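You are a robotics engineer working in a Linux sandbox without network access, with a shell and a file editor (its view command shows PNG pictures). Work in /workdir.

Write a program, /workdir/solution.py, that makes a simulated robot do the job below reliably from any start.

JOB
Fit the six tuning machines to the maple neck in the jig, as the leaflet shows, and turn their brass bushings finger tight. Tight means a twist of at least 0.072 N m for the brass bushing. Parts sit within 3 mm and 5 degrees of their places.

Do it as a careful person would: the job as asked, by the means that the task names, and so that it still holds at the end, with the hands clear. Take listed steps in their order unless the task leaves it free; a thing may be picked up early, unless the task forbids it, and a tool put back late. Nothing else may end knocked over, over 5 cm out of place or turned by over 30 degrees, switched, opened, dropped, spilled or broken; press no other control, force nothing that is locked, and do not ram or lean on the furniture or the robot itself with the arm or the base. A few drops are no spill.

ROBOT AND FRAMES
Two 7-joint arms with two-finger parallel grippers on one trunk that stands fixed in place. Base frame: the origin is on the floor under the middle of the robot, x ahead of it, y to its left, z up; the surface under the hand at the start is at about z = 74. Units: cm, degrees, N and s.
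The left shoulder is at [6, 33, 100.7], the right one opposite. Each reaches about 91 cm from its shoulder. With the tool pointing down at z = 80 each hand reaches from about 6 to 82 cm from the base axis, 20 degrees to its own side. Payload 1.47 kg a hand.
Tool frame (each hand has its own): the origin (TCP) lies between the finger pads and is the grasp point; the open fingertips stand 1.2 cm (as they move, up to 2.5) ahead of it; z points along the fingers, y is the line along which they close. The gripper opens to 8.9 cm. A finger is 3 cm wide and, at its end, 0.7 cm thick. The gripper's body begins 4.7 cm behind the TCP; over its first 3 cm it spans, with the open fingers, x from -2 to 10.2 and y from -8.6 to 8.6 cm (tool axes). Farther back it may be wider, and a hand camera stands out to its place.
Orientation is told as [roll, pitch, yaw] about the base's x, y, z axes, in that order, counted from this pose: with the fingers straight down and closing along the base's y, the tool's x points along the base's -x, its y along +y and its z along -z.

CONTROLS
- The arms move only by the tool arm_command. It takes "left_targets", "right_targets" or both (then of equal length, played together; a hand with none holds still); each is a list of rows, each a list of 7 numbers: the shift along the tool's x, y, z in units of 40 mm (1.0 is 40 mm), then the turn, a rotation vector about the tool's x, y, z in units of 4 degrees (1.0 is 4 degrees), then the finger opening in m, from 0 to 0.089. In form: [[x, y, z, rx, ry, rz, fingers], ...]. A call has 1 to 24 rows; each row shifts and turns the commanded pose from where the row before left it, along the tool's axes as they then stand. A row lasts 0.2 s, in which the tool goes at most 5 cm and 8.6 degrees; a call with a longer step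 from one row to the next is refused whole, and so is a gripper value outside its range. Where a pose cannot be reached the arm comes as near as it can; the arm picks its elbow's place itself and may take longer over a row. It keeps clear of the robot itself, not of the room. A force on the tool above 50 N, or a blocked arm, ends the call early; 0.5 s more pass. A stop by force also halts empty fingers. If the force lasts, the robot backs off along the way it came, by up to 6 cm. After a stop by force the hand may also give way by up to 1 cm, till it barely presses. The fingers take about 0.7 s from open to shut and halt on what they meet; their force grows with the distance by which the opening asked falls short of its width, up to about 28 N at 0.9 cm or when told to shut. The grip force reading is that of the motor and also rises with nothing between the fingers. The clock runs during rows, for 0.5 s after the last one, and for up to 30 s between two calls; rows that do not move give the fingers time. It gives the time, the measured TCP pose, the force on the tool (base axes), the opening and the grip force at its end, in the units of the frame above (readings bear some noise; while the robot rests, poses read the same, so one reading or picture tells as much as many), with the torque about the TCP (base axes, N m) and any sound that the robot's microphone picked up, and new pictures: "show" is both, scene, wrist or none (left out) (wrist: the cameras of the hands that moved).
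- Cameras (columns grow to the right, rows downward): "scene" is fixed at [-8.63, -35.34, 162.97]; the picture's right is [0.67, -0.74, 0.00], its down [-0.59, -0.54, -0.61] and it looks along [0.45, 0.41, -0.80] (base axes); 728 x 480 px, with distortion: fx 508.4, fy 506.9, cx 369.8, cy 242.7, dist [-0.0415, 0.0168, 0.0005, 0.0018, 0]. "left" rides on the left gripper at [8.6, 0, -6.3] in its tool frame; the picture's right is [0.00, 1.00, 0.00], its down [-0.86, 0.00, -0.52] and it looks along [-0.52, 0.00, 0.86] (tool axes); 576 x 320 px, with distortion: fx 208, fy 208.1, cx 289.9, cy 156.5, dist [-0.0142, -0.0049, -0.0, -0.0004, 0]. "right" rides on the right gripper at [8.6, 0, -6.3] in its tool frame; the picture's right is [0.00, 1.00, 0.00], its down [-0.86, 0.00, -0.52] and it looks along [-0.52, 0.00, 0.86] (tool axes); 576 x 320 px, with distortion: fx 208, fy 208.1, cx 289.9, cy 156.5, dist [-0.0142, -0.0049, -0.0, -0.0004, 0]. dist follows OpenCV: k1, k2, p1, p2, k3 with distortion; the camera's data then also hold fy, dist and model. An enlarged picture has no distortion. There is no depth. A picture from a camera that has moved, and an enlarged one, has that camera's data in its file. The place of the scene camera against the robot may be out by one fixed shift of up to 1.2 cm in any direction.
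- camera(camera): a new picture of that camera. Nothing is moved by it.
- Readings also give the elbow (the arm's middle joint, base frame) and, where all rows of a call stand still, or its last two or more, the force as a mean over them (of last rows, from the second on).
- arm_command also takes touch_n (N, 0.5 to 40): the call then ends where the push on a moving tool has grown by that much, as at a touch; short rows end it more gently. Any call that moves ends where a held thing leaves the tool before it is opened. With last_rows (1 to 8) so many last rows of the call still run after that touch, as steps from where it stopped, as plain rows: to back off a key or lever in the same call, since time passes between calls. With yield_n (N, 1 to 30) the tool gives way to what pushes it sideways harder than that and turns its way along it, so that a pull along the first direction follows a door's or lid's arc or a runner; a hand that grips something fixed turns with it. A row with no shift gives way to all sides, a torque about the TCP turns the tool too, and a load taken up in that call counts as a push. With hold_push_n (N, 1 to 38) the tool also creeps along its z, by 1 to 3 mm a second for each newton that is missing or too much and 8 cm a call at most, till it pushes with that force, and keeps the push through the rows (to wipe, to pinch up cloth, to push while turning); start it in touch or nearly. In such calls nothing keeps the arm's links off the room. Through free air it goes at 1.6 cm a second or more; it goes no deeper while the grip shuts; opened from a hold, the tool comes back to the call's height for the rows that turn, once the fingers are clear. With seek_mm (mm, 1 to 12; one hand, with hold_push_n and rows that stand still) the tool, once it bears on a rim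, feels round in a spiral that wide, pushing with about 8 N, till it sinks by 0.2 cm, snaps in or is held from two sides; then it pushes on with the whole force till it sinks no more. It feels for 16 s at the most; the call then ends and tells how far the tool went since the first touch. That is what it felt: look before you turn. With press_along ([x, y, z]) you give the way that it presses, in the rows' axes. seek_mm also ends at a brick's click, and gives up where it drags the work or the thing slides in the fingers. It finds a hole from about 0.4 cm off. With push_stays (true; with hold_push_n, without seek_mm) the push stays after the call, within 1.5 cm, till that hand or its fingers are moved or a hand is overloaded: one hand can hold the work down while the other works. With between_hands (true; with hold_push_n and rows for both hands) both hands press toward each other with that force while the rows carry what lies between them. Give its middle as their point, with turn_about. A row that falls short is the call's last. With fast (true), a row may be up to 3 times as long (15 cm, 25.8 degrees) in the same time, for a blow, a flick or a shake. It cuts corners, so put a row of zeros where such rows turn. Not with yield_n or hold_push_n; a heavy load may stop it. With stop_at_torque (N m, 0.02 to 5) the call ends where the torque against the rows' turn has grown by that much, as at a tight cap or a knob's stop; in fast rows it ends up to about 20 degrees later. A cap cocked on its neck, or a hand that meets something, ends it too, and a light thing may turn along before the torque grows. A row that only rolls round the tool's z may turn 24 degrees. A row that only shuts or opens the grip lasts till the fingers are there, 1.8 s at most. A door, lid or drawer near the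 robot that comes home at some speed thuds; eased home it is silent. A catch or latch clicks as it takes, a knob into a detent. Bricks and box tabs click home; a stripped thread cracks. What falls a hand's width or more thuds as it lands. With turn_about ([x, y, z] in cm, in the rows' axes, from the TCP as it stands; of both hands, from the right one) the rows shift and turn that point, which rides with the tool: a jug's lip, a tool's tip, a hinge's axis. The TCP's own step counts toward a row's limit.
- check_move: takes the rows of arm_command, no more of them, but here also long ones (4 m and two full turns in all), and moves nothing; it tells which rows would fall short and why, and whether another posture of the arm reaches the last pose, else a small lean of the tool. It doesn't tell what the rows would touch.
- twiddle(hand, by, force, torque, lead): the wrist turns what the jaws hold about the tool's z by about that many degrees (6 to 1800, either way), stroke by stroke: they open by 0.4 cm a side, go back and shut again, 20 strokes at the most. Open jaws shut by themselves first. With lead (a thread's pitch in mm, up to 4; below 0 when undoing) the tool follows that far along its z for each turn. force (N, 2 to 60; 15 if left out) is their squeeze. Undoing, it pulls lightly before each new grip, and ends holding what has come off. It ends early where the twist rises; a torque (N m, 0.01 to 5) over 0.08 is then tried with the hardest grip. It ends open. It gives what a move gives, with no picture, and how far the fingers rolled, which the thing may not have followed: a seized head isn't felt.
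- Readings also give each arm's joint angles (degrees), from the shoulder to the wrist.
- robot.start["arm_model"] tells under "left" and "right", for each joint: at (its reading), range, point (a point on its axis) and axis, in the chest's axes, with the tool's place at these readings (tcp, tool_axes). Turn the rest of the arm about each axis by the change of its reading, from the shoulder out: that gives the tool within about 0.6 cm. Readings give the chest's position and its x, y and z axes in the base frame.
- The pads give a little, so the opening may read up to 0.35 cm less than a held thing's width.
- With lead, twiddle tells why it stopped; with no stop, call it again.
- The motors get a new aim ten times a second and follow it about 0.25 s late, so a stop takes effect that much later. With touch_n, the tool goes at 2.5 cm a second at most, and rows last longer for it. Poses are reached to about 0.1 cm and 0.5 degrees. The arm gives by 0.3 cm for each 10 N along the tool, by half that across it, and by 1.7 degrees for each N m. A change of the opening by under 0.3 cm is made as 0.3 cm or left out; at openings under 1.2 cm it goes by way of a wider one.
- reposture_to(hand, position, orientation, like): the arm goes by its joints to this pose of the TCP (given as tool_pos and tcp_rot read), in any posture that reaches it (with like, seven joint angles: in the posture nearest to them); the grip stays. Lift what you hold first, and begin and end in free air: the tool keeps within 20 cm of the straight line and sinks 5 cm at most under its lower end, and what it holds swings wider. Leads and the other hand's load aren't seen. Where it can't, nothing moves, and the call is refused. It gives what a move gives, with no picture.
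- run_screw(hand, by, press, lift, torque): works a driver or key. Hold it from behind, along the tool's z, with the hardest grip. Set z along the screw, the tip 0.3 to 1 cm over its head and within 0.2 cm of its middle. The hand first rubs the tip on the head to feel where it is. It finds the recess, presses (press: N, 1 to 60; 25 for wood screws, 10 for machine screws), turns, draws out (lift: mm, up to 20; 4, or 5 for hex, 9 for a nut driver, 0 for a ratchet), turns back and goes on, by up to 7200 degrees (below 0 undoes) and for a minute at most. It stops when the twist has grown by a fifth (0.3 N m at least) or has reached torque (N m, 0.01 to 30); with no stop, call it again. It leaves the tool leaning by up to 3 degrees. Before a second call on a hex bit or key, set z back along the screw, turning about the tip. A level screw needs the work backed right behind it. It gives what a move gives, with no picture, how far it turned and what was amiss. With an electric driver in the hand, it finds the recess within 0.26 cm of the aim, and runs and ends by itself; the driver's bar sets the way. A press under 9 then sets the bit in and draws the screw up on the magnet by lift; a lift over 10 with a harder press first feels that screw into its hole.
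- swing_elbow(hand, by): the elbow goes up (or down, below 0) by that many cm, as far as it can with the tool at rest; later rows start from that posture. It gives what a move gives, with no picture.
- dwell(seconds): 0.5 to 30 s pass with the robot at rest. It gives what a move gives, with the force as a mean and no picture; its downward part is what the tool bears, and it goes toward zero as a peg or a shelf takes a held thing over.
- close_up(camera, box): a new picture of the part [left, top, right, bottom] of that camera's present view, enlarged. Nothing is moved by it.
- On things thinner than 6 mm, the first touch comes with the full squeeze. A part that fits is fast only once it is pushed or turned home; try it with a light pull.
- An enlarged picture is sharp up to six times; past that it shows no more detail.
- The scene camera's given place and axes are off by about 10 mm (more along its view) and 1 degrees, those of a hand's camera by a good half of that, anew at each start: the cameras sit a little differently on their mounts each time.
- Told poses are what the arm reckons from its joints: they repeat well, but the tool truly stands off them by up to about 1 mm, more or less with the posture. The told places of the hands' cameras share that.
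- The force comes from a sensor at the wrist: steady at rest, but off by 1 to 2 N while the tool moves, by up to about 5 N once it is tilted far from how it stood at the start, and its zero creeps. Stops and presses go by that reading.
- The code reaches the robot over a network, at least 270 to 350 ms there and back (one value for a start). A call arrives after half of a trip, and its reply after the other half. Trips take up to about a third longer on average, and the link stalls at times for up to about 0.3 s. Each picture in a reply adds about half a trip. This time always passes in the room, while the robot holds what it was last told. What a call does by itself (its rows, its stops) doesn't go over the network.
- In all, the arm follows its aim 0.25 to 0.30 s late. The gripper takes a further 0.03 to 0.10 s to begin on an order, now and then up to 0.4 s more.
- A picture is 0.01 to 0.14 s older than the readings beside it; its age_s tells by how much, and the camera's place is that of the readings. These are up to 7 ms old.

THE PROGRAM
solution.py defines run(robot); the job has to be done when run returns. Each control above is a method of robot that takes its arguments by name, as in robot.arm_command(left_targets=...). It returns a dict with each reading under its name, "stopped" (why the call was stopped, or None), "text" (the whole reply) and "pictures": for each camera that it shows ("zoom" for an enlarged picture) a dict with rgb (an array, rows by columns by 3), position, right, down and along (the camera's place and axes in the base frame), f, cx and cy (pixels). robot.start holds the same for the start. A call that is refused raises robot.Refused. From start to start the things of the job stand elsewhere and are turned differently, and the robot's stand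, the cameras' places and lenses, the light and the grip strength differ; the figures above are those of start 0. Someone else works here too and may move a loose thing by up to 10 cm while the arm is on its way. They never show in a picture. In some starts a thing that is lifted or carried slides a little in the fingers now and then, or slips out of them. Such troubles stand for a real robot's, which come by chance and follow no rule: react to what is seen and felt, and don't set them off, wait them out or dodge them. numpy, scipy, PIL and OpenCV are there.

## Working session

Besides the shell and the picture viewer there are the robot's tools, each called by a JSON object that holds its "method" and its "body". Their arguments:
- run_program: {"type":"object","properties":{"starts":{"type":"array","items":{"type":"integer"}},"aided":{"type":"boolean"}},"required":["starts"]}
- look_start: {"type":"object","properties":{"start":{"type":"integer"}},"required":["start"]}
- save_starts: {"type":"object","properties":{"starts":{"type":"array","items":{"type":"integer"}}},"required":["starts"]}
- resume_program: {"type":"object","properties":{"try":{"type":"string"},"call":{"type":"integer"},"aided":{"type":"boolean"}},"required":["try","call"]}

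Start 0 reads:
clock: 0.0
left_tool_pos: [43.29, 16.24, 102.18]
left_tcp_rot: [0.0, 0.0, -0.2]
left_ft_force: [0.0, 0.0, 0.0]
left_wrist_torque: [0.0, 0.0, 0.0]
left_grip_width: 8.88
left_finger_force: 0.2
left_joint angles: [39.6, -13.8, -13.9, 121.9, -3.5, 71.5, -152.9]
left_elbow: [5.21, 35.28, 130.4]
right_tool_pos: [42.46, -18.38, 106.57]
right_tcp_rot: [0.0, -0.1, 0.0]
right_ft_force: [0.0, 0.0, 0.0]
right_wrist_torque: [0.0, 0.0, 0.0]
right_grip_width: 8.88
right_finger_force: 0.0
right_joint angles: [82.7, -28.0, -48.1, 117.1, -20.6, 82.9, -139.2]
right_elbow: [8.49, -44.08, 128.21]
chest position: [0.01, -0.0, 100.7]
chest axes: [[1.0, -0.0004, 0.0], [0.0004, 1.0, 0.0], [0.0, 0.0, 1.0]]
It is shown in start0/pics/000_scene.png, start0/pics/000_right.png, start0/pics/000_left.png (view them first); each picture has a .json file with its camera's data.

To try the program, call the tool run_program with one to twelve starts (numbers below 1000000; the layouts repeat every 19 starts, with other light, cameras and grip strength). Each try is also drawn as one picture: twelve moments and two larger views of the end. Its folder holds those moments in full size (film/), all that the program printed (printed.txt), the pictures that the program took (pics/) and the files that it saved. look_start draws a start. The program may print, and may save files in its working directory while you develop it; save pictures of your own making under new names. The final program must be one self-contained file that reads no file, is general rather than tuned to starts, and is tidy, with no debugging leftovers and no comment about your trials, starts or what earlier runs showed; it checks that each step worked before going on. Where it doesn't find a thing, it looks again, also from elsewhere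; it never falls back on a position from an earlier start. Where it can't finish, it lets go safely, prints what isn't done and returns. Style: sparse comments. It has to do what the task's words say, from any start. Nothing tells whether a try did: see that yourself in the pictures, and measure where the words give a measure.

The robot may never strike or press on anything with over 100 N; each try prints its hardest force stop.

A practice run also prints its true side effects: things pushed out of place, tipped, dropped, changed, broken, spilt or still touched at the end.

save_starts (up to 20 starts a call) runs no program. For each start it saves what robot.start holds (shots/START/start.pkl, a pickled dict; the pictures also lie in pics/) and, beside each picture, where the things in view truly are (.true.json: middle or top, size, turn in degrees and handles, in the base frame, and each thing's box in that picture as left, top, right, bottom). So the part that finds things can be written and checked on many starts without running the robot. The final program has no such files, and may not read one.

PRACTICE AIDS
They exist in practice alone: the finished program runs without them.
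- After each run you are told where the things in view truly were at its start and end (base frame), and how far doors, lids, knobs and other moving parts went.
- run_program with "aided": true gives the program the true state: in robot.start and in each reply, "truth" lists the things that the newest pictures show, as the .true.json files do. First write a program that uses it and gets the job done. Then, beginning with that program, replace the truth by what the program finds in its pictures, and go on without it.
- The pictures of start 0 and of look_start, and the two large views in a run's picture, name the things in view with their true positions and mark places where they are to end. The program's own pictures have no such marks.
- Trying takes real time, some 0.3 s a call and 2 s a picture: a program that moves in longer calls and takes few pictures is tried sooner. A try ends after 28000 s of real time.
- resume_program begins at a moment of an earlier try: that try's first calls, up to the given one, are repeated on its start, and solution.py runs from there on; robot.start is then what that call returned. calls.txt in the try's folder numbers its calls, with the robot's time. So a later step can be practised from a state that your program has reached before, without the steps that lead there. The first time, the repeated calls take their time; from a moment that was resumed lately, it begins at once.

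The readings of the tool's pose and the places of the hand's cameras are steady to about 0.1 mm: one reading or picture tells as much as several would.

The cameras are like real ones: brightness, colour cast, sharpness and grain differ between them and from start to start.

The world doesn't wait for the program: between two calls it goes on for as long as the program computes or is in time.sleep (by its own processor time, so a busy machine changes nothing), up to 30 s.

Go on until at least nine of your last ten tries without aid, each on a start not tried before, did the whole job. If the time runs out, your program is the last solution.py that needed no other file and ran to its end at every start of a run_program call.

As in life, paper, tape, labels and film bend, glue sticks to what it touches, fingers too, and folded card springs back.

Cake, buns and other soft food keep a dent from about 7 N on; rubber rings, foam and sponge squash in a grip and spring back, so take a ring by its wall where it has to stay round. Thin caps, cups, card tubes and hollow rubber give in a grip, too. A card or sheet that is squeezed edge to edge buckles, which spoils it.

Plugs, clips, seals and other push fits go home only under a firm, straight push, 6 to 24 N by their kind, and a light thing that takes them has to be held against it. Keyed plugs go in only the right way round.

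```bash
cd /workdir; ls -laR . | head -60; for f in start0/pics/*.json; do echo $f; cat $f; echo; done; nproc; free -g; python3 -c "import numpy, scipy, cv2, PIL; print(numpy.__version__, scipy.__version__, cv2.__version__, PIL.__version__)"; python3 --version
```

```text
.:
total 16
drwxr-xr-x  4 agent agent 4096 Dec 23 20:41 .
drwxr-xr-x 22 root  root  4096 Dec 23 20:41 ..
drwxr-xr-x  2 agent agent 4096 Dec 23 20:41 pics
drwxr-xr-x  3 agent agent 4096 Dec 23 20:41 start0

./pics:
total 8
drwxr-xr-x 2 agent agent 4096 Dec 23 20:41 .
drwxr-xr-x 4 agent agent 4096 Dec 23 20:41 ..

./start0:
total 12
drwxr-xr-x 3 agent agent 4096 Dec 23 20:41 .
drwxr-xr-x 4 agent agent 4096 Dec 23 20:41 ..
drwxr-xr-x 2 agent agent 4096 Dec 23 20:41 pics

./start0/pics:
total 984
drwxr-xr-x 2 agent agent   4096 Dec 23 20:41 .
drwxr-xr-x 3 agent agent   4096 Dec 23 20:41 ..
-rw-r--r-- 1 agent agent    272 Jan  1  1970 000_left.json
-rw-r--r-- 1 agent agent 262778 Jan  1  1970 000_left.png
-rw-r--r-- 1 agent agent    274 Jan  1  1970 000_right.json
-rw-r--r-- 1 agent agent 257955 Jan  1  1970 000_right.png
-rw-r--r-- 1 agent agent    275 Jan  1  1970 000_scene.json
-rw-r--r-- 1 agent agent 462009 Jan  1  1970 000_scene.png
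start0/pics/000_left.json
{"position": [34.67, 16.37, 108.47], "right": [0.0034, 1.0, -0.0003], "down": [0.8549, -0.0027, 0.5188], "along": [0.5188, -0.002, -0.8549], "f": 208.0, "cx": 289.9, "cy": 156.5, "fy": 208.1, "dist": [-0.0142, -0.0049, -0.0, -0.0004, 0], "model": "radial", "age_s": 0.049}
start0/pics/000_right.json
{"position": [33.83, -18.38, 112.94], "right": [0.0013, 1.0, -0.0013], "down": [0.8548, -0.0004, 0.5189], "along": [0.5189, -0.0018, -0.8548], "f": 208.0, "cx": 289.9, "cy": 156.5, "fy": 208.1, "dist": [-0.0142, -0.0049, -0.0, -0.0004, 0], "model": "radial", "age_s": 0.014}
start0/pics/000_scene.json
{"position": [-8.63, -35.34, 162.97], "right": [0.6731, -0.7396, 0.0], "down": [-0.5888, -0.5359, -0.6052], "along": [0.4476, 0.4073, -0.7961], "f": 508.4, "cx": 369.8, "cy": 242.7, "fy": 506.9, "dist": [-0.0415, 0.0168, 0.0005, 0.0018, 0], "model": "radial", "age_s": 0.035}
2
               total        used        free      shared  buff/cache   available
Mem:               3           0           3           0           0           3
Swap:              0           0           0
2.3.5 1.16.1 4.12.0 12.3.0
Python 3.13.15
```

View /workdir/start0/pics/000_scene.png

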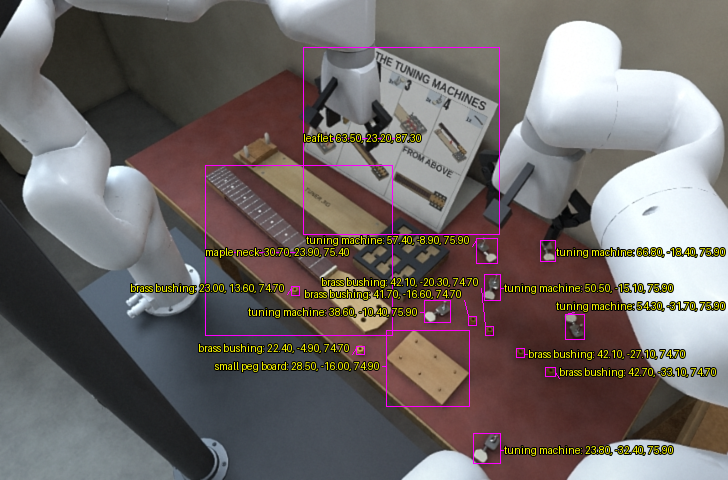

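View /workdir/start0/pics/000_right.png

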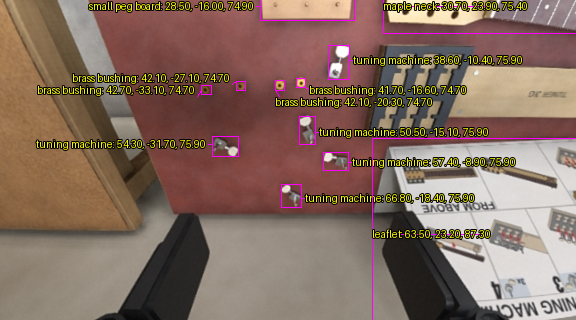

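View /workdir/start0/pics/000_left.png

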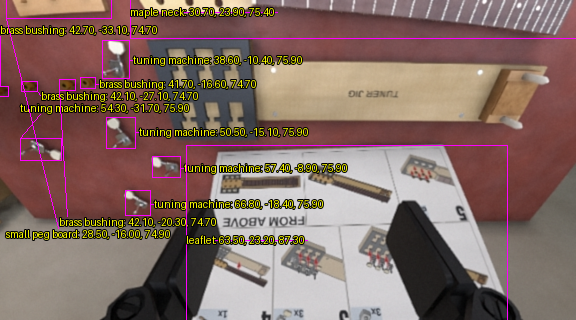

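{"method": "save_starts", "body": {"starts": [0,1,2,3,4,5,6,7,8,9,10,11,12,13,14,15,16,17,18]}}

```text
shots/0: start.pkl, pics/000_scene.true.json, pics/000_right.true.json, pics/000_left.true.json
shots/1: start.pkl, pics/000_scene.true.json, pics/000_right.true.json, pics/000_left.true.json
shots/2: start.pkl, pics/000_scene.true.json, pics/000_right.true.json, pics/000_left.true.json
shots/3: start.pkl, pics/000_scene.true.json, pics/000_right.true.json, pics/000_left.true.json
shots/4: start.pkl, pics/000_scene.true.json, pics/000_right.true.json, pics/000_left.true.json
shots/5: start.pkl, pics/000_scene.true.json, pics/000_right.true.json, pics/000_left.true.json
shots/6: start.pkl, pics/000_scene.true.json, pics/000_right.true.json, pics/000_left.true.json
shots/7: start.pkl, pics/000_scene.true.json, pics/000_right.true.json, pics/000_left.true.json
shots/8: start.pkl, pics/000_scene.true.json, pics/000_right.true.json, pics/000_left.true.json
shots/9: start.pkl, pics/000_scene.true.json, pics/000_right.true.json, pics/000_left.true.json
shots/10: start.pkl, pics/000_scene.true.json, pics/000_right.true.json, pics/000_left.true.json
shots/11: start.pkl, pics/000_scene.true.json, pics/000_right.true.json, pics/000_left.true.json
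shots/12: start.pkl, pics/000_scene.true.json, pics/000_right.true.json, pics/000_left.true.json
shots/13: start.pkl, pics/000_scene.true.json, pics/000_right.true.json, pics/000_left.true.json
shots/14: start.pkl, pics/000_scene.true.json, pics/000_right.true.json, pics/000_left.true.json
shots/15: start.pkl, pics/000_scene.true.json, pics/000_right.true.json, pics/000_left.true.json
shots/16: start.pkl, pics/000_scene.true.json, pics/000_right.true.json, pics/000_left.true.json
shots/17: start.pkl, pics/000_scene.true.json, pics/000_right.true.json, pics/000_left.true.json
shots/18: start.pkl, pics/000_scene.true.json, pics/000_right.true.json, pics/000_left.true.json
```

{"method": "look_start", "body": {"start": 1}}

```text
clock: 0.0
left_tool_pos: [39.76, 23.82, 106.41]
left_tcp_rot: [0.0, 0.1, 0.2]
left_ft_force: [0.0, 0.0, 0.0]
left_wrist_torque: [0.0, 0.0, 0.0]
left_grip_width: 8.88
left_finger_force: 0.1
left_joint angles: [82.3, -43.1, -46.4, 123.2, -29.6, 89.7, -134.8]
left_elbow: [7.41, 50.7, 124.59]
right_tool_pos: [45.14, -10.16, 103.37]
right_tcp_rot: [0.0, 0.0, 0.0]
right_ft_force: [0.0, 0.0, 0.0]
right_wrist_torque: [0.0, 0.0, 0.0]
right_grip_width: 8.88
right_finger_force: 0.0
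right_joint angles: [30.4, -5.0, -0.1, 111.5, 0.0, 73.5, -149.7]
right_elbow: [8.28, -31.62, 130.31]
chest position: [-0.0, 0.01, 100.71]
chest axes: [[1.0, 0.0, 0.0], [0.0, 1.0, 0.0], [0.0, 0.0, 1.0]]
pictures: runs/002_start1/pics/000_scene.png, runs/002_start1/pics/000_right.png, runs/002_start1/pics/000_left.png
```

```bash
cd /workdir; ls -R shots/0 runs; cat shots/0/pics/000_scene.true.json; echo; python3 -c "
import pickle
d=pickle.load(open('shots/0/start.pkl','rb'))
for k,v in d.items():
    if k=='pictures':
        for kk,vv in v.items():
            print(kk,{a:(b.shape if a=='rgb' else b) for a,b in vv.items()})
    else: print(k,':',v)
"
```

```text
runs:
002_start1

runs/002_start1:
pics

runs/002_start1/pics:
000_left.json
000_left.png
000_right.json
000_right.png
000_scene.json
000_scene.png

shots/0:
pics
start.pkl

shots/0/pics:
000_left.json
000_left.png
000_left.true.json
000_right.json
000_right.png
000_right.true.json
000_scene.json
000_scene.png
000_scene.true.json
{"time_s": 0.0, "things": [{"name": "maple neck", "centre": [30.7, 23.9, 75.4], "size": [56.7, 7.2, 2.8], "yaw": -93.0, "tilt": 0, "foot_top_z": [74.0, 76.7], "box": [205, 165, 392, 335]}, {"name": "tuning machine", "centre": [38.6, -10.4, 75.9], "size": [2.5, 5.0, 3.8], "yaw": 80.0, "tilt": 0, "foot_top_z": [74.0, 77.8], "box": [424, 300, 450, 322]}, {"name": "tuning machine", "centre": [23.8, -32.4, 75.9], "size": [2.5, 5.0, 3.8], "yaw": 95.0, "tilt": 0, "foot_top_z": [74.0, 77.8], "box": [473, 433, 500, 463]}, {"name": "tuning machine", "centre": [66.8, -18.4, 75.9], "size": [2.5, 5.0, 3.8], "yaw": 140.0, "tilt": 0, "foot_top_z": [74.0, 77.8], "box": [540, 240, 555, 261]}, {"name": "tuning machine", "centre": [54.3, -31.7, 75.9], "size": [2.5, 5.0, 3.8], "yaw": -34.0, "tilt": 0, "foot_top_z":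 [74.0, 77.8], "box": [565, 314, 584, 339]}, {"name": "tuning machine", "centre": [57.4, -8.9, 75.9], "size": [2.5, 5.0, 3.8], "yaw": 169.0, "tilt": 0, "foot_top_z": [74.0, 77.8], "box": [476, 238, 497, 263]}, {"name": "tuning machine", "centre": [50.5, -15.1, 75.9], "size": [2.5, 5.0, 3.8], "yaw": 114.0, "tilt": 0, "foot_top_z": [74.0, 77.8], "box": [484, 274, 500, 300]}, {"name": "brass bushing", "centre": [42.7, -33.1, 74.7], "size": [1.6, 1.6, 1.5], "yaw": 171.0, "tilt": 0, "foot_top_z": [74.0, 75.5], "box": [545, 367, 555, 376]}, {"name": "brass bushing", "centre": [41.7, -16.6, 74.7], "size": [1.6, 1.6, 1.5], "yaw": -98.0, "tilt": 0, "foot_top_z": [74.0, 75.5], "box": [468, 316, 476, 325]}, {"name": "brass bushing", "centre": [22.4, -4.9, 74.7], "size": [1.6, 1.6, 1.5], "yaw": -60.0, "tilt": 0, "foot_top_z": [74.0, 75.5], "box": [356, 346, 364, 354]}, {"name": "brass bushing", "centre": [42.1, -27.1, 74.7], "size": [1.6, 1.6, 1.5], "yaw": 109.0, "tilt": 0, "foot_top_z": [74.0, 75.5], "box": [516, 348, 524, 357]}, {"name": "brass bushing", "centre": [23.0, 13.6, 74.7], "size": [1.6, 1.6, 1.5], "yaw": 94.0, "tilt": 0, "foot_top_z": [74.0, 75.5], "box": [291, 286, 299, 295]}, {"name": "brass bushing", "centre": [42.1, -20.3, 74.7], "size": [1.6, 1.6, 1.5], "yaw": -83.0, "tilt": 0, "foot_top_z": [74.0, 75.5], "box": [485, 326, 493, 335]}, {"name": "leaflet", "centre": [63.5, 23.2, 87.3], "size": [42.0, 19.3, 26.5], "yaw": -88.0, "tilt": 0, "foot_top_z": [74.0, 100.5], "box": [303, 47, 499, 234]}, {"name": "small peg board", "centre": [28.5, -16.0, 74.9], "size": [13.0, 8.0, 1.8], "yaw": -90.0, "tilt": 0, "foot_top_z": [74.0, 75.8], "box": [386, 330, 469, 406]}]}
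stopped : None
text : clock: 0.0
left_tool_pos: [43.29, 16.24, 102.18]
left_tcp_rot: [0.0, 0.0, -0.2]
left_ft_force: [0.0, 0.0, 0.0]
left_wrist_torque: [0.0, 0.0, 0.0]
left_grip_width: 8.88
left_finger_force: 0.2
left_joint angles: [39.6, -13.8, -13.9, 121.9, -3.5, 71.5, -152.9]
left_elbow: [5.21, 35.28, 130.4]
right_tool_pos: [42.46, -18.38, 106.57]
right_tcp_rot: [0.0, -0.1, 0.0]
right_ft_force: [0.0, 0.0, 0.0]
right_wrist_torque: [0.0, 0.0, 0.0]
right_grip_width: 8.88
right_finger_force: 0.0
right_joint angles: [82.7, -28.0, -48.1, 117.1, -20.6, 82.9, -139.2]
right_elbow: [8.49, -44.08, 128.21]
chest position: [0.01, -0.0, 100.7]
chest axes: [[1.0, -0.0004, 0.0], [0.0004, 1.0, 0.0], [0.0, 0.0, 1.0]]
clock : 0.0
left_tool_pos : [43.29, 16.24, 102.18]
left_tcp_rot : [0.0, 0.0, -0.2]
left_ft_force : [0.0, 0.0, 0.0]
left_wrist_torque : [0.0, 0.0, 0.0]
left_grip_width : 8.88
left_finger_force : 0.2
left_joint angles : [39.6, -13.8, -13.9, 121.9, -3.5, 71.5, -152.9]
left_elbow : [5.21, 35.28, 130.4]
right_tool_pos : [42.46, -18.38, 106.57]
right_tcp_rot : [0.0, -0.1, 0.0]
right_ft_force : [0.0, 0.0, 0.0]
right_wrist_torque : [0.0, 0.0, 0.0]
right_grip_width : 8.88
right_finger_force : 0.0
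right_joint angles : [82.7, -28.0, -48.1, 117.1, -20.6, 82.9, -139.2]
right_elbow : [8.49, -44.08, 128.21]
chest position : [0.01, -0.0, 100.7]
chest axes : [[1.0, -0.0004, 0.0], [0.0004, 1.0, 0.0], [0.0, 0.0, 1.0]]
scene {'position': array([ -8.63, -35.34, 162.97]), 'right': array([ 0.6731, -0.7396,  0.    ]), 'down': array([-0.5888, -0.5359, -0.6052]), 'along': array([ 0.4476,  0.4073, -0.7961]), 'f': 508.4, 'cx': 369.8, 'cy': 242.7, 'fy': 506.9, 'dist': array([-0.0415,  0.0168,  0.0005,  0.0018,  0.    ]), 'model': 'radial', 'age_s': 0.035, 'rgb': (480, 728, 3)}
right {'position': array([ 33.83, -18.38, 112.94]), 'right': array([ 0.0013,  1.    , -0.0013]), 'down': array([ 8.548e-01, -4.000e-04,  5.189e-01]), 'along': array([ 0.5189, -0.0018, -0.8548]), 'f': 208.0, 'cx': 289.9, 'cy': 156.5, 'fy': 208.1, 'dist': array([-0.0142, -0.0049, -0.    , -0.0004,  0.    ]), 'model': 'radial', 'age_s': 0.014, 'rgb': (320, 576, 3)}
left {'position': array([ 34.67,  16.37, 108.47]), 'right': array([ 3.4e-03,  1.0e+00, -3.0e-04]), 'down': array([ 0.8549, -0.0027,  0.5188]), 'along': array([ 0.5188, -0.002 , -0.8549]), 'f': 208.0, 'cx': 289.9, 'cy': 156.5, 'fy': 208.1, 'dist': array([-0.0142, -0.0049, -0.    , -0.0004,  0.    ]), 'model': 'radial', 'age_s': 0.049, 'rgb': (320, 576, 3)}
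arm_model : {'left': {'at': [39.59, -13.8, -13.88, 121.9, -3.5, 71.52, -152.93], 'range': [[-175.0, 175.0], [-116.0, 118.0], [-175.0, 175.0], [-3.0, 181.0], [-175.0, 175.0], [-95.0, 178.0], [-175.0, 175.0]], 'point': [[6.0, 33.0, 0.0], [6.0, 33.0, 0.0], [0.61, 37.45, 28.45], [5.23, 35.27, 29.67], [36.52, 19.72, 26.16], [36.52, 19.72, 26.16], [43.29, 16.25, 16.47]], 'axis': [[0.0, 0.0, -1.0], [0.6372, 0.7707, 0.0], [0.1838, -0.152, -0.9711], [0.4391, 0.8966, -0.0572], [-0.8438, 0.4334, 0.3166], [0.4571, 0.8894, 0.0007], [-0.0006, -0.0005, 1.0]], 'slides': [False, False, False, False, False, False, False], 'tcp': [43.3, 16.26, 1.49], 'tool_axes': [[-1.0, 0.0022, -0.0006], [0.0022, 1.0, 0.0005], [0.0006, 0.0005, -1.0]]}, 'right': {'at': [82.66, -27.96, -48.06, 117.05, -20.63, 82.93, -139.19], 'range': [[-175.0, 175.0], [-116.0, 118.0], [-175.0, 175.0], [-3.0, 181.0], [-175.0, 175.0], [-95.0, 178.0], [-175.0, 175.0]], 'point': [[6.0, -33.0, 0.0], [6.0, -33.0, 0.0], [4.25, -46.63, 25.88], [8.51, -44.05, 27.52], [36.7, -23.33, 30.52], [36.7, -23.33, 30.52], [42.47, -18.37, 20.83]], 'axis': [[0.0, 0.0, 1.0], [-0.9918, 0.1277, 0.0], [-0.0599, -0.4651, 0.8832], [-0.5789, 0.737, 0.3488], [0.7514, 0.6483, -0.1226], [-0.6533, 0.7571, -0.001], [0.0009, -0.0005, -1.0]], 'slides': [False, False, False, False, False, False, False], 'tcp': [42.48, -18.37, 5.85], 'tool_axes': [[-1.0, 0.0003, -0.0009], [0.0003, 1.0, -0.0005], [0.0009, -0.0005, -1.0]]}}
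```

View /workdir/runs/002_start1/pics/000_scene.png

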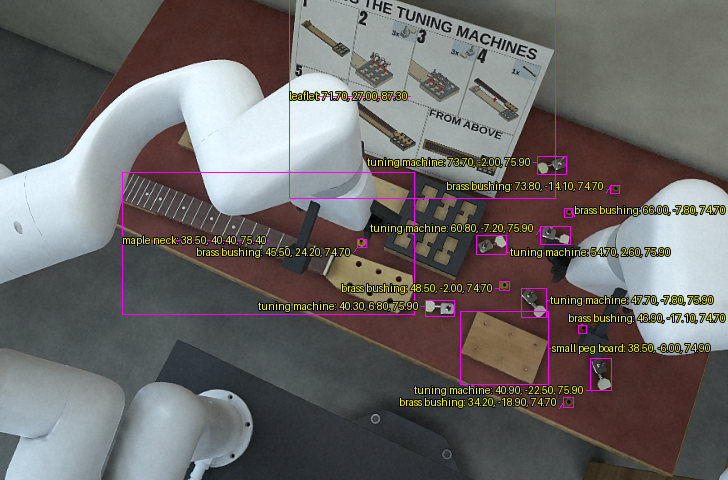

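```bash
mkdir -p /workdir/dev && cd /workdir && cat > dev/lib.py <<'EOF'
import numpy as np, cv2, json, pickle
from scipy.spatial.transform import Rotation as Rot
from PIL import Image

R0 = np.diag([-1.0, 1.0, -1.0])

def rot_of(rpy):
    return Rot.from_euler("xyz", rpy, degrees=True).as_matrix() @ R0

def rpy_of(R):
    return Rot.from_matrix(R @ R0).as_euler("xyz", degrees=True)

class Bot:
    def __init__(self, robot):
        self.r = robot
        self.last = robot.start
        self.grip = {h: min(0.089, robot.start[h + "_grip_width"] / 100) for h in ("left", "right")}
    def pose(self, h):
        return np.array(self.last[h + "_tool_pos"], float), rot_of(self.last[h + "_tcp_rot"])
    def rows(self, h, p, R, step=4.0, turn=7.5, grip=None):
        p0, Ra = self.pose(h)
        if grip is not None: self.grip[h] = grip
        rv = Rot.from_matrix(Ra.T @ R).as_rotvec(degrees=True)
        n = max(1, int(np.ceil(max(np.linalg.norm(p - p0) / step, np.linalg.norm(rv) / turn))))
        out = []
        Rc = Ra
        for i in range(n):
            d = Rc.T @ ((p - p0) / n)
            out.append(list(map(float, d / 4)) + list(map(float, rv / n / 4)) + [self.grip[h]])
            Rc = Rc @ Rot.from_rotvec(rv / n, degrees=True).as_matrix()
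        return out
    def move(self, h, p, R=None, step=4.0, turn=7.5, grip=None, **kw):
        p = np.array(p, float)
        if R is None: R = self.pose(h)[1]
        rows = self.rows(h, p, R, step, turn, grip)
        for i in range(0, len(rows), 24):
            self.last = self.r.arm_command(**{h + "_targets": rows[i:i + 24]}, **kw)
            if self.last["stopped"]: break
        return self.last
    def say(self, h, tag=""):
        l = self.last
        print(tag, h, "t", l["clock"], "pos", l[h + "_tool_pos"], "rot", l[h + "_tcp_rot"], "F", l[h + "_ft_force"], "T", l[h+"_wrist_torque"], "w", l[h + "_grip_width"], "gf", l[h + "_finger_force"], "stop", l["stopped"])

def save(name, pic):
    Image.fromarray(pic["rgb"]).save(name + ".png")
    pickle.dump(pic, open(name + ".pkl", "wb"))

def project(pic, P):
    d = np.asarray(P, float) - pic["position"]
    x = d @ pic["right"] / (d @ pic["along"]); y = d @ pic["down"] / (d @ pic["along"])
    return np.array([pic["cx"] + pic["f"] * x, pic["cy"] + pic.get("fy", pic["f"]) * y])
EOF
cat > dev/e1.py <<'EOF'
def run(robot):
    b = Bot(robot)
    print(robot.start.keys())
    print(json.dumps(robot.start.get("truth"), default=str))
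    b.move("left", [35, 50, 110], rot_of([0, 0, 0])); b.say("left")
    b.move("right", [35, -45, 110], rot_of([0, 0, 0])); b.say("right")
    print(b.last["text"])
    r = robot.camera(camera="scene"); save("scene", r["pictures"]["scene"])
    r = robot.close_up(camera="scene", box=[295, 20, 505, 240]); save("leaf", r["pictures"]["zoom"])
    print(r["text"], {k: (v.shape if k == "rgb" else v) for k, v in r["pictures"]["zoom"].items()})
    for i, box in enumerate([[320, 40, 420, 140], [400, 60, 500, 160], [300, 100, 400, 200], [380, 130, 480, 230], [340, 205, 460, 295], [310, 255, 410, 340], [225, 125, 305, 185], [380, 290, 500, 410]]):
        r = robot.close_up(camera="scene", box=box); save("z%d" % i, r["pictures"]["zoom"])
    b.move("left", [45, 23, 98], rot_of([0, -35, 0])); b.say("left")
    r = robot.camera(camera="left"); save("leftv", r["pictures"]["left"])
    for i, box in enumerate([[140, 0, 290, 120], [290, 0, 440, 120], [140, 100, 290, 220], [290, 100, 440, 220]]):
        r = robot.close_up(camera="left", box=box); save("l%d" % i, r["pictures"]["zoom"])
EOF
cat dev/lib.py dev/e1.py > solution.py
```

```text
(no output)
```

{"method": "run_program", "body": {"starts": [0], "aided": true}}

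```text
start 0: the program ran to its end; ended at 19 s after 18 calls; force stops 0; side effects: none; picture: runs/003_start0/film.png
truly, at the start (base frame, cm): maple neck middle [30.7, 23.9, 75.4], turned -93.0 degrees; tuning machine middle [38.6, -10.4, 75.9], turned 80.0 degrees; tuning machine middle [23.8, -32.4, 75.9], turned 95.0 degrees; tuning machine middle [66.8, -18.4, 75.9], turned 140.0 degrees; tuning machine middle [54.3, -31.7, 75.9], turned -34.0 degrees; tuning machine middle [57.4, -8.9, 75.9], turned 169.0 degrees; tuning machine middle [50.5, -15.1, 75.9], turned 114.0 degrees; brass bushing middle [42.7, -33.1, 74.7], turned 171.0 degrees; brass bushing middle [41.7, -16.6, 74.7], turned -98.0 degrees; brass bushing middle [22.4, -4.9, 74.7], turned -60.0 degrees; brass bushing middle [42.1, -27.1, 74.7], turned 109.0 degrees; brass bushing middle [23.0, 13.6, 74.7], turned 94.0 degrees; brass bushing middle [42.1, -20.3, 74.7], turned -83.0 degrees; leaflet middle [63.5, 23.2, 87.3], turned -88.0 degrees; small peg board middle [28.5, -16.0, 74.9], turned -90.0 degrees
truly, at the end (base frame, cm): maple neck middle [30.7, 23.9, 75.4], turned -93.0 degrees; tuning machine middle [38.6, -10.4, 75.9], turned 80.0 degrees; tuning machine middle [23.8, -32.4, 75.9], turned 95.0 degrees; tuning machine middle [66.8, -18.4, 75.9], turned 140.0 degrees; tuning machine middle [54.3, -31.7, 75.9], turned -34.0 degrees; tuning machine middle [57.4, -8.9, 75.9], turned 169.0 degrees; tuning machine middle [50.5, -15.1, 75.9], turned 114.0 degrees; brass bushing middle [42.7, -33.1, 74.7], turned 171.0 degrees; brass bushing middle [41.7, -16.6, 74.7], turned -98.0 degrees; brass bushing middle [22.4, -4.9, 74.7], turned -60.0 degrees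; brass bushing middle [42.1, -27.1, 74.7], turned 109.0 degrees; brass bushing middle [23.0, 13.6, 74.7], turned 94.0 degrees; brass bushing middle [42.1, -20.3, 74.7], turned -83.0 degrees; leaflet middle [63.5, 23.2, 87.3], turned -88.0 degrees
centre": [42.7, -33.1, 74.7], "size": [1.6, 1.6, 1.5], "yaw": 171.0, "tilt": 0, "foot_top_z": [74.0, 75.5]}, {"name": "brass bushing", "centre": [41.7, -16.6, 74.7], "size": [1.6, 1.6, 1.5], "yaw": -98.0, "tilt": 0, "foot_top_z": [74.0, 75.5]}, {"name": "brass bushing", "centre": [22.4, -4.9, 74.7], "size": [1.6, 1.6, 1.5], "yaw": -60.0, "tilt": 0, "foot_top_z": [74.0, 75.5]}, {"name": "brass bushing", "centre": [42.1, -27.1, 74.7], "size": [1.6, 1.6, 1.5], "yaw": 109.0, "tilt": 0, "foot_top_z": [74.0, 75.5]}, {"name": "brass bushing", "centre": [23.0, 13.6, 74.7], "size": [1.6, 1.6, 1.5], "yaw": 94.0, "tilt": 0, "foot_top_z": [74.0, 75.5]}, {"name": "brass bushing", "centre": [42.1, -20.3, 74.7], "size": [1.6, 1.6, 1.5], "yaw": -83.0, "tilt": 0, "foot_top_z": [74.0, 75.5]}, {"name": "leaflet", "centre": [63.5, 23.2, 87.3], "size": [42.0, 19.3, 26.5], "yaw": -88.0, "tilt": 0, "foot_top_z": [74.0, 100.5]}, {"name": "small peg board", "centre": [28.5, -16.0, 74.9], "size": [13.0, 8.0, 1.8], "yaw": -90.0, "tilt": 0, "foot_top_z": [74.0, 75.8]}]
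 left t 3.3 pos [35.01, 49.98, 110.1] rot [0.0, 0.0, -0.1] F [0.0, 0.0, 0.1] T [0.01, 0.01, 0.0] w 8.88 gf 0.0 stop None
 right t 6.4 pos [35.06, -44.91, 109.98] rot [0.0, 0.0, -0.1] F [-0.2, -0.3, -0.1] T [0.04, -0.02, -0.01] w 8.88 gf 0.1 stop None
clock: 6.4
left_tool_pos: [35.04, 49.95, 110.07]
left_tcp_rot: [0.1, 0.0, -0.1]
left_ft_force: [0.0, -0.1, -0.1]
left_wrist_torque: [0.01, 0.02, 0.0]
left_grip_width: 8.88
left_finger_force: 0.0
left_joint angles: [51.8, -54.8, -46.1, 117.3, -37.4, 103.8, -169.6]
left_elbow: [-4.6, 52.51, 120.61]
right_tool_pos: [35.06, -44.91, 109.98]
right_tcp_rot: [0.0, 0.0, -0.1]
right_ft_force: [-0.2, -0.3, -0.1]
right_wrist_torque: [0.04, -0.02, -0.01]
right_grip_width: 8.88
right_finger_force: 0.1
right_joint angles: [58.6, -58.4, -42.8, 120.4, -37.1, 105.9, -159.0]
right_elbow: [-2.88, -54.39, 119.3]
right joints allow a turn about the tool's z of: [360.0, -60.0]
chest position: [0.01, -0.0, 100.7]
chest axes: [[1.0, 0.0, 0.0], [0.0, 1.0, 0.0], [0.0, 0.0, 1.0]]
2.15 times; it has an f, cx and cy of its own {'position': array([ -8.63, -35.34, 162.97]), 'right': array([ 0.6731, -0.7396,  0.    ]), 'down': array([-0.5888, -0.5359, -0.6052]), 'along': array([ 0.4476,  0.4073, -0.7961]), 'f': 1092.4, 'cx': 298.9, 'cy': 484.6, 'age_s': 0.049, 'rgb': (479, 728, 3)}
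 left t 16.4 pos [45.02, 23.12, 98.06] rot [-0.1, -34.8, 0.1] F [0.4, 0.0, 0.0] T [-0.01, 0.05, 0.0] w 8.88 gf 0.1 stop None
```

```bash
cd /workdir; ls runs/003_start0 runs/003_start0/*/; cat runs/003_start0/calls.txt
```

```text
runs/003_start0:
calls.txt
film
film.png
l0.pkl
l0.png
l1.pkl
l1.png
l2.pkl
l2.png
l3.pkl
l3.png
leaf.pkl
leaf.png
leftv.pkl
leftv.png
pics
printed.txt
scene.pkl
scene.png
solution.py
z0.pkl
z0.png
z1.pkl
z1.png
z2.pkl
z2.png
z3.pkl
z3.png
z4.pkl
z4.png
z5.pkl
z5.png
z6.pkl
z6.png
z7.pkl
z7.png

runs/003_start0/film/:
00_0s.png
01_0s.png
02_6s.png
03_6s.png
04_7s.png
05_7s.png
06_12s.png
07_12s.png
08_17s.png
09_17s.png
10_19s.png
11_19s.png

runs/003_start0/pics/:
000_left.json
000_left.png
000_right.json
000_right.png
000_scene.json
000_scene.png
004_scene.json
004_scene.png
005_zoom.json
005_zoom.png
006_zoom.json
006_zoom.png
007_zoom.json
007_zoom.png
008_zoom.json
008_zoom.png
009_zoom.json
009_zoom.png
010_zoom.json
010_zoom.png
011_zoom.json
011_zoom.png
012_zoom.json
012_zoom.png
014_zoom.json
014_zoom.png
016_left.json
016_left.png
017_zoom.json
017_zoom.png
019_zoom.json
019_zoom.png
020_zoom.json
020_zoom.png
021_zoom.json
021_zoom.png
1 3.3 s arm_command
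2 6.4 s arm_command
3 6.7 s camera
4 7.3 s close_up
5 8.0 s close_up
6 8.6 s close_up
7 9.3 s close_up
8 10.0 s close_up
9 10.6 s close_up
10 11.3 s close_up
11 12.1 s close_up
12 12.8 s close_up
13 16.4 s arm_command
14 16.7 s camera
15 17.2 s close_up
16 17.8 s close_up
17 18.4 s close_up
18 19.0 s close_up
```

View /workdir/runs/003_start0/film.png

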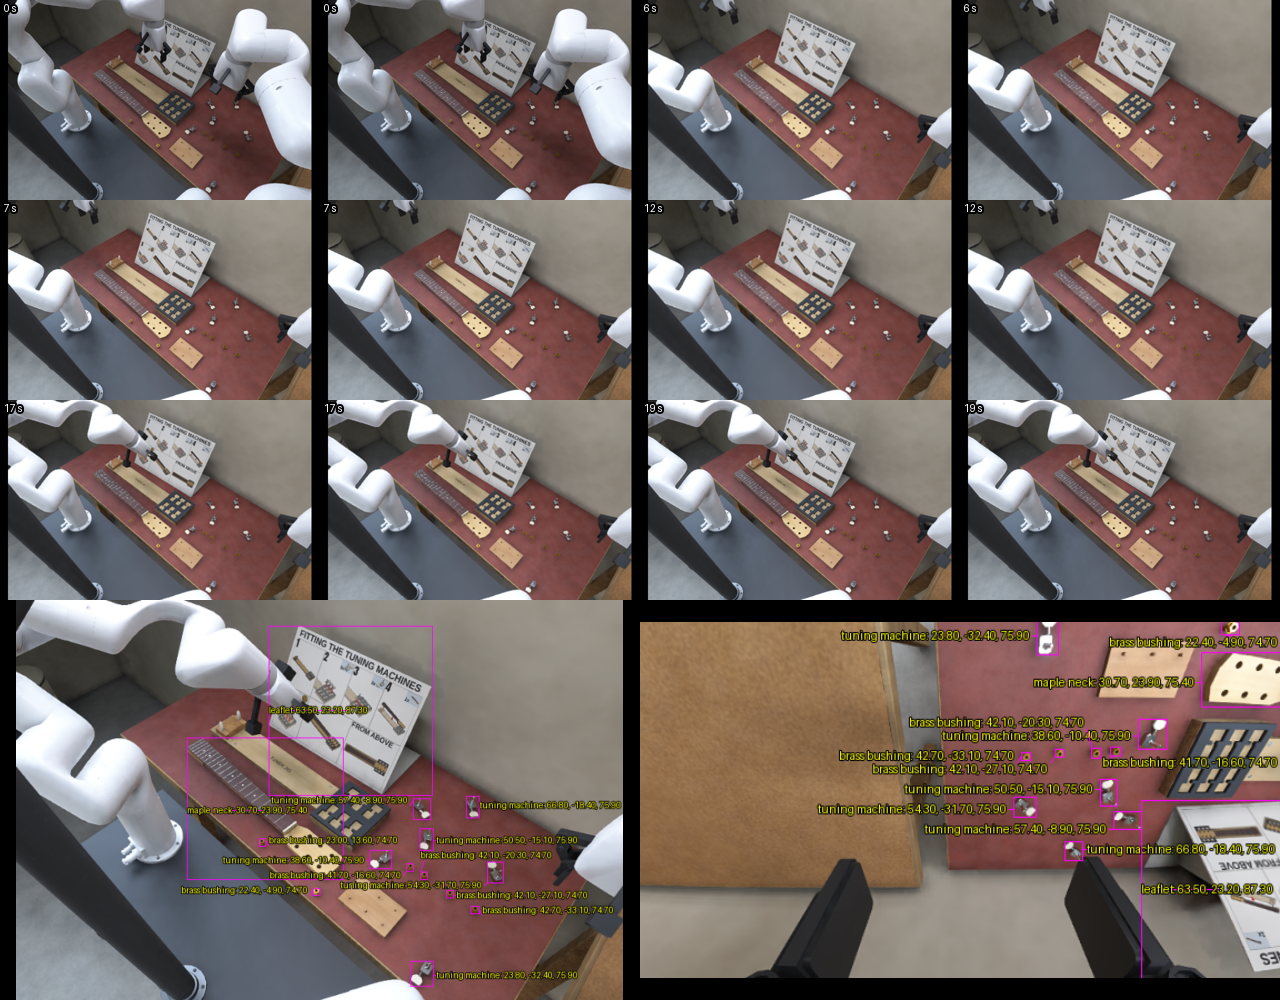

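View /workdir/runs/003_start0/leaf.png

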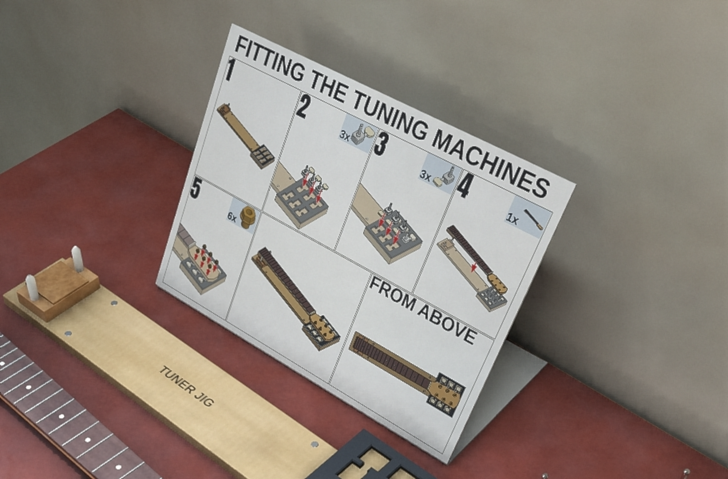

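```bash
cd /workdir; cat > dev/mont.py <<'EOF'
import sys
from PIL import Image, ImageDraw
def mont(out, files, cols=2, rot=0, scale=1.0, label=True):
    ims=[Image.open(f).convert("RGB").rotate(rot) for f in files]
    ims=[i.resize((int(i.width*scale),int(i.height*scale)),Image.LANCZOS) for i in ims]
    w=max(i.width for i in ims); h=max(i.height for i in ims)
    rows=(len(ims)+cols-1)//cols
    M=Image.new("RGB",(w*cols,h*rows))
    for k,i in enumerate(ims):
        if label: ImageDraw.Draw(i).text((3,3),files[k].split("/")[-1],fill=(255,255,0))
        M.paste(i,((k%cols)*w,(k//cols)*h))
    M.save(out)
if __name__=="__main__":
    out=sys.argv[1]; cols=int(sys.argv[2]); rot=int(sys.argv[3]); scale=float(sys.argv[4])
    mont(out, sys.argv[5:], cols, rot, scale)
EOF
cd runs/003_start0; python3 ../../dev/mont.py /tmp/a.png 2 0 1 z0.png z1.png z2.png z3.png; python3 ../../dev/mont.py /tmp/b.png 2 0 1 z4.png z5.png z6.png z7.png;  python3 ../../dev/mont.py /tmp/c.png 2 180 1 l3.png l2.png l1.png l0.png leftv.png
```

```text
(no output)
```

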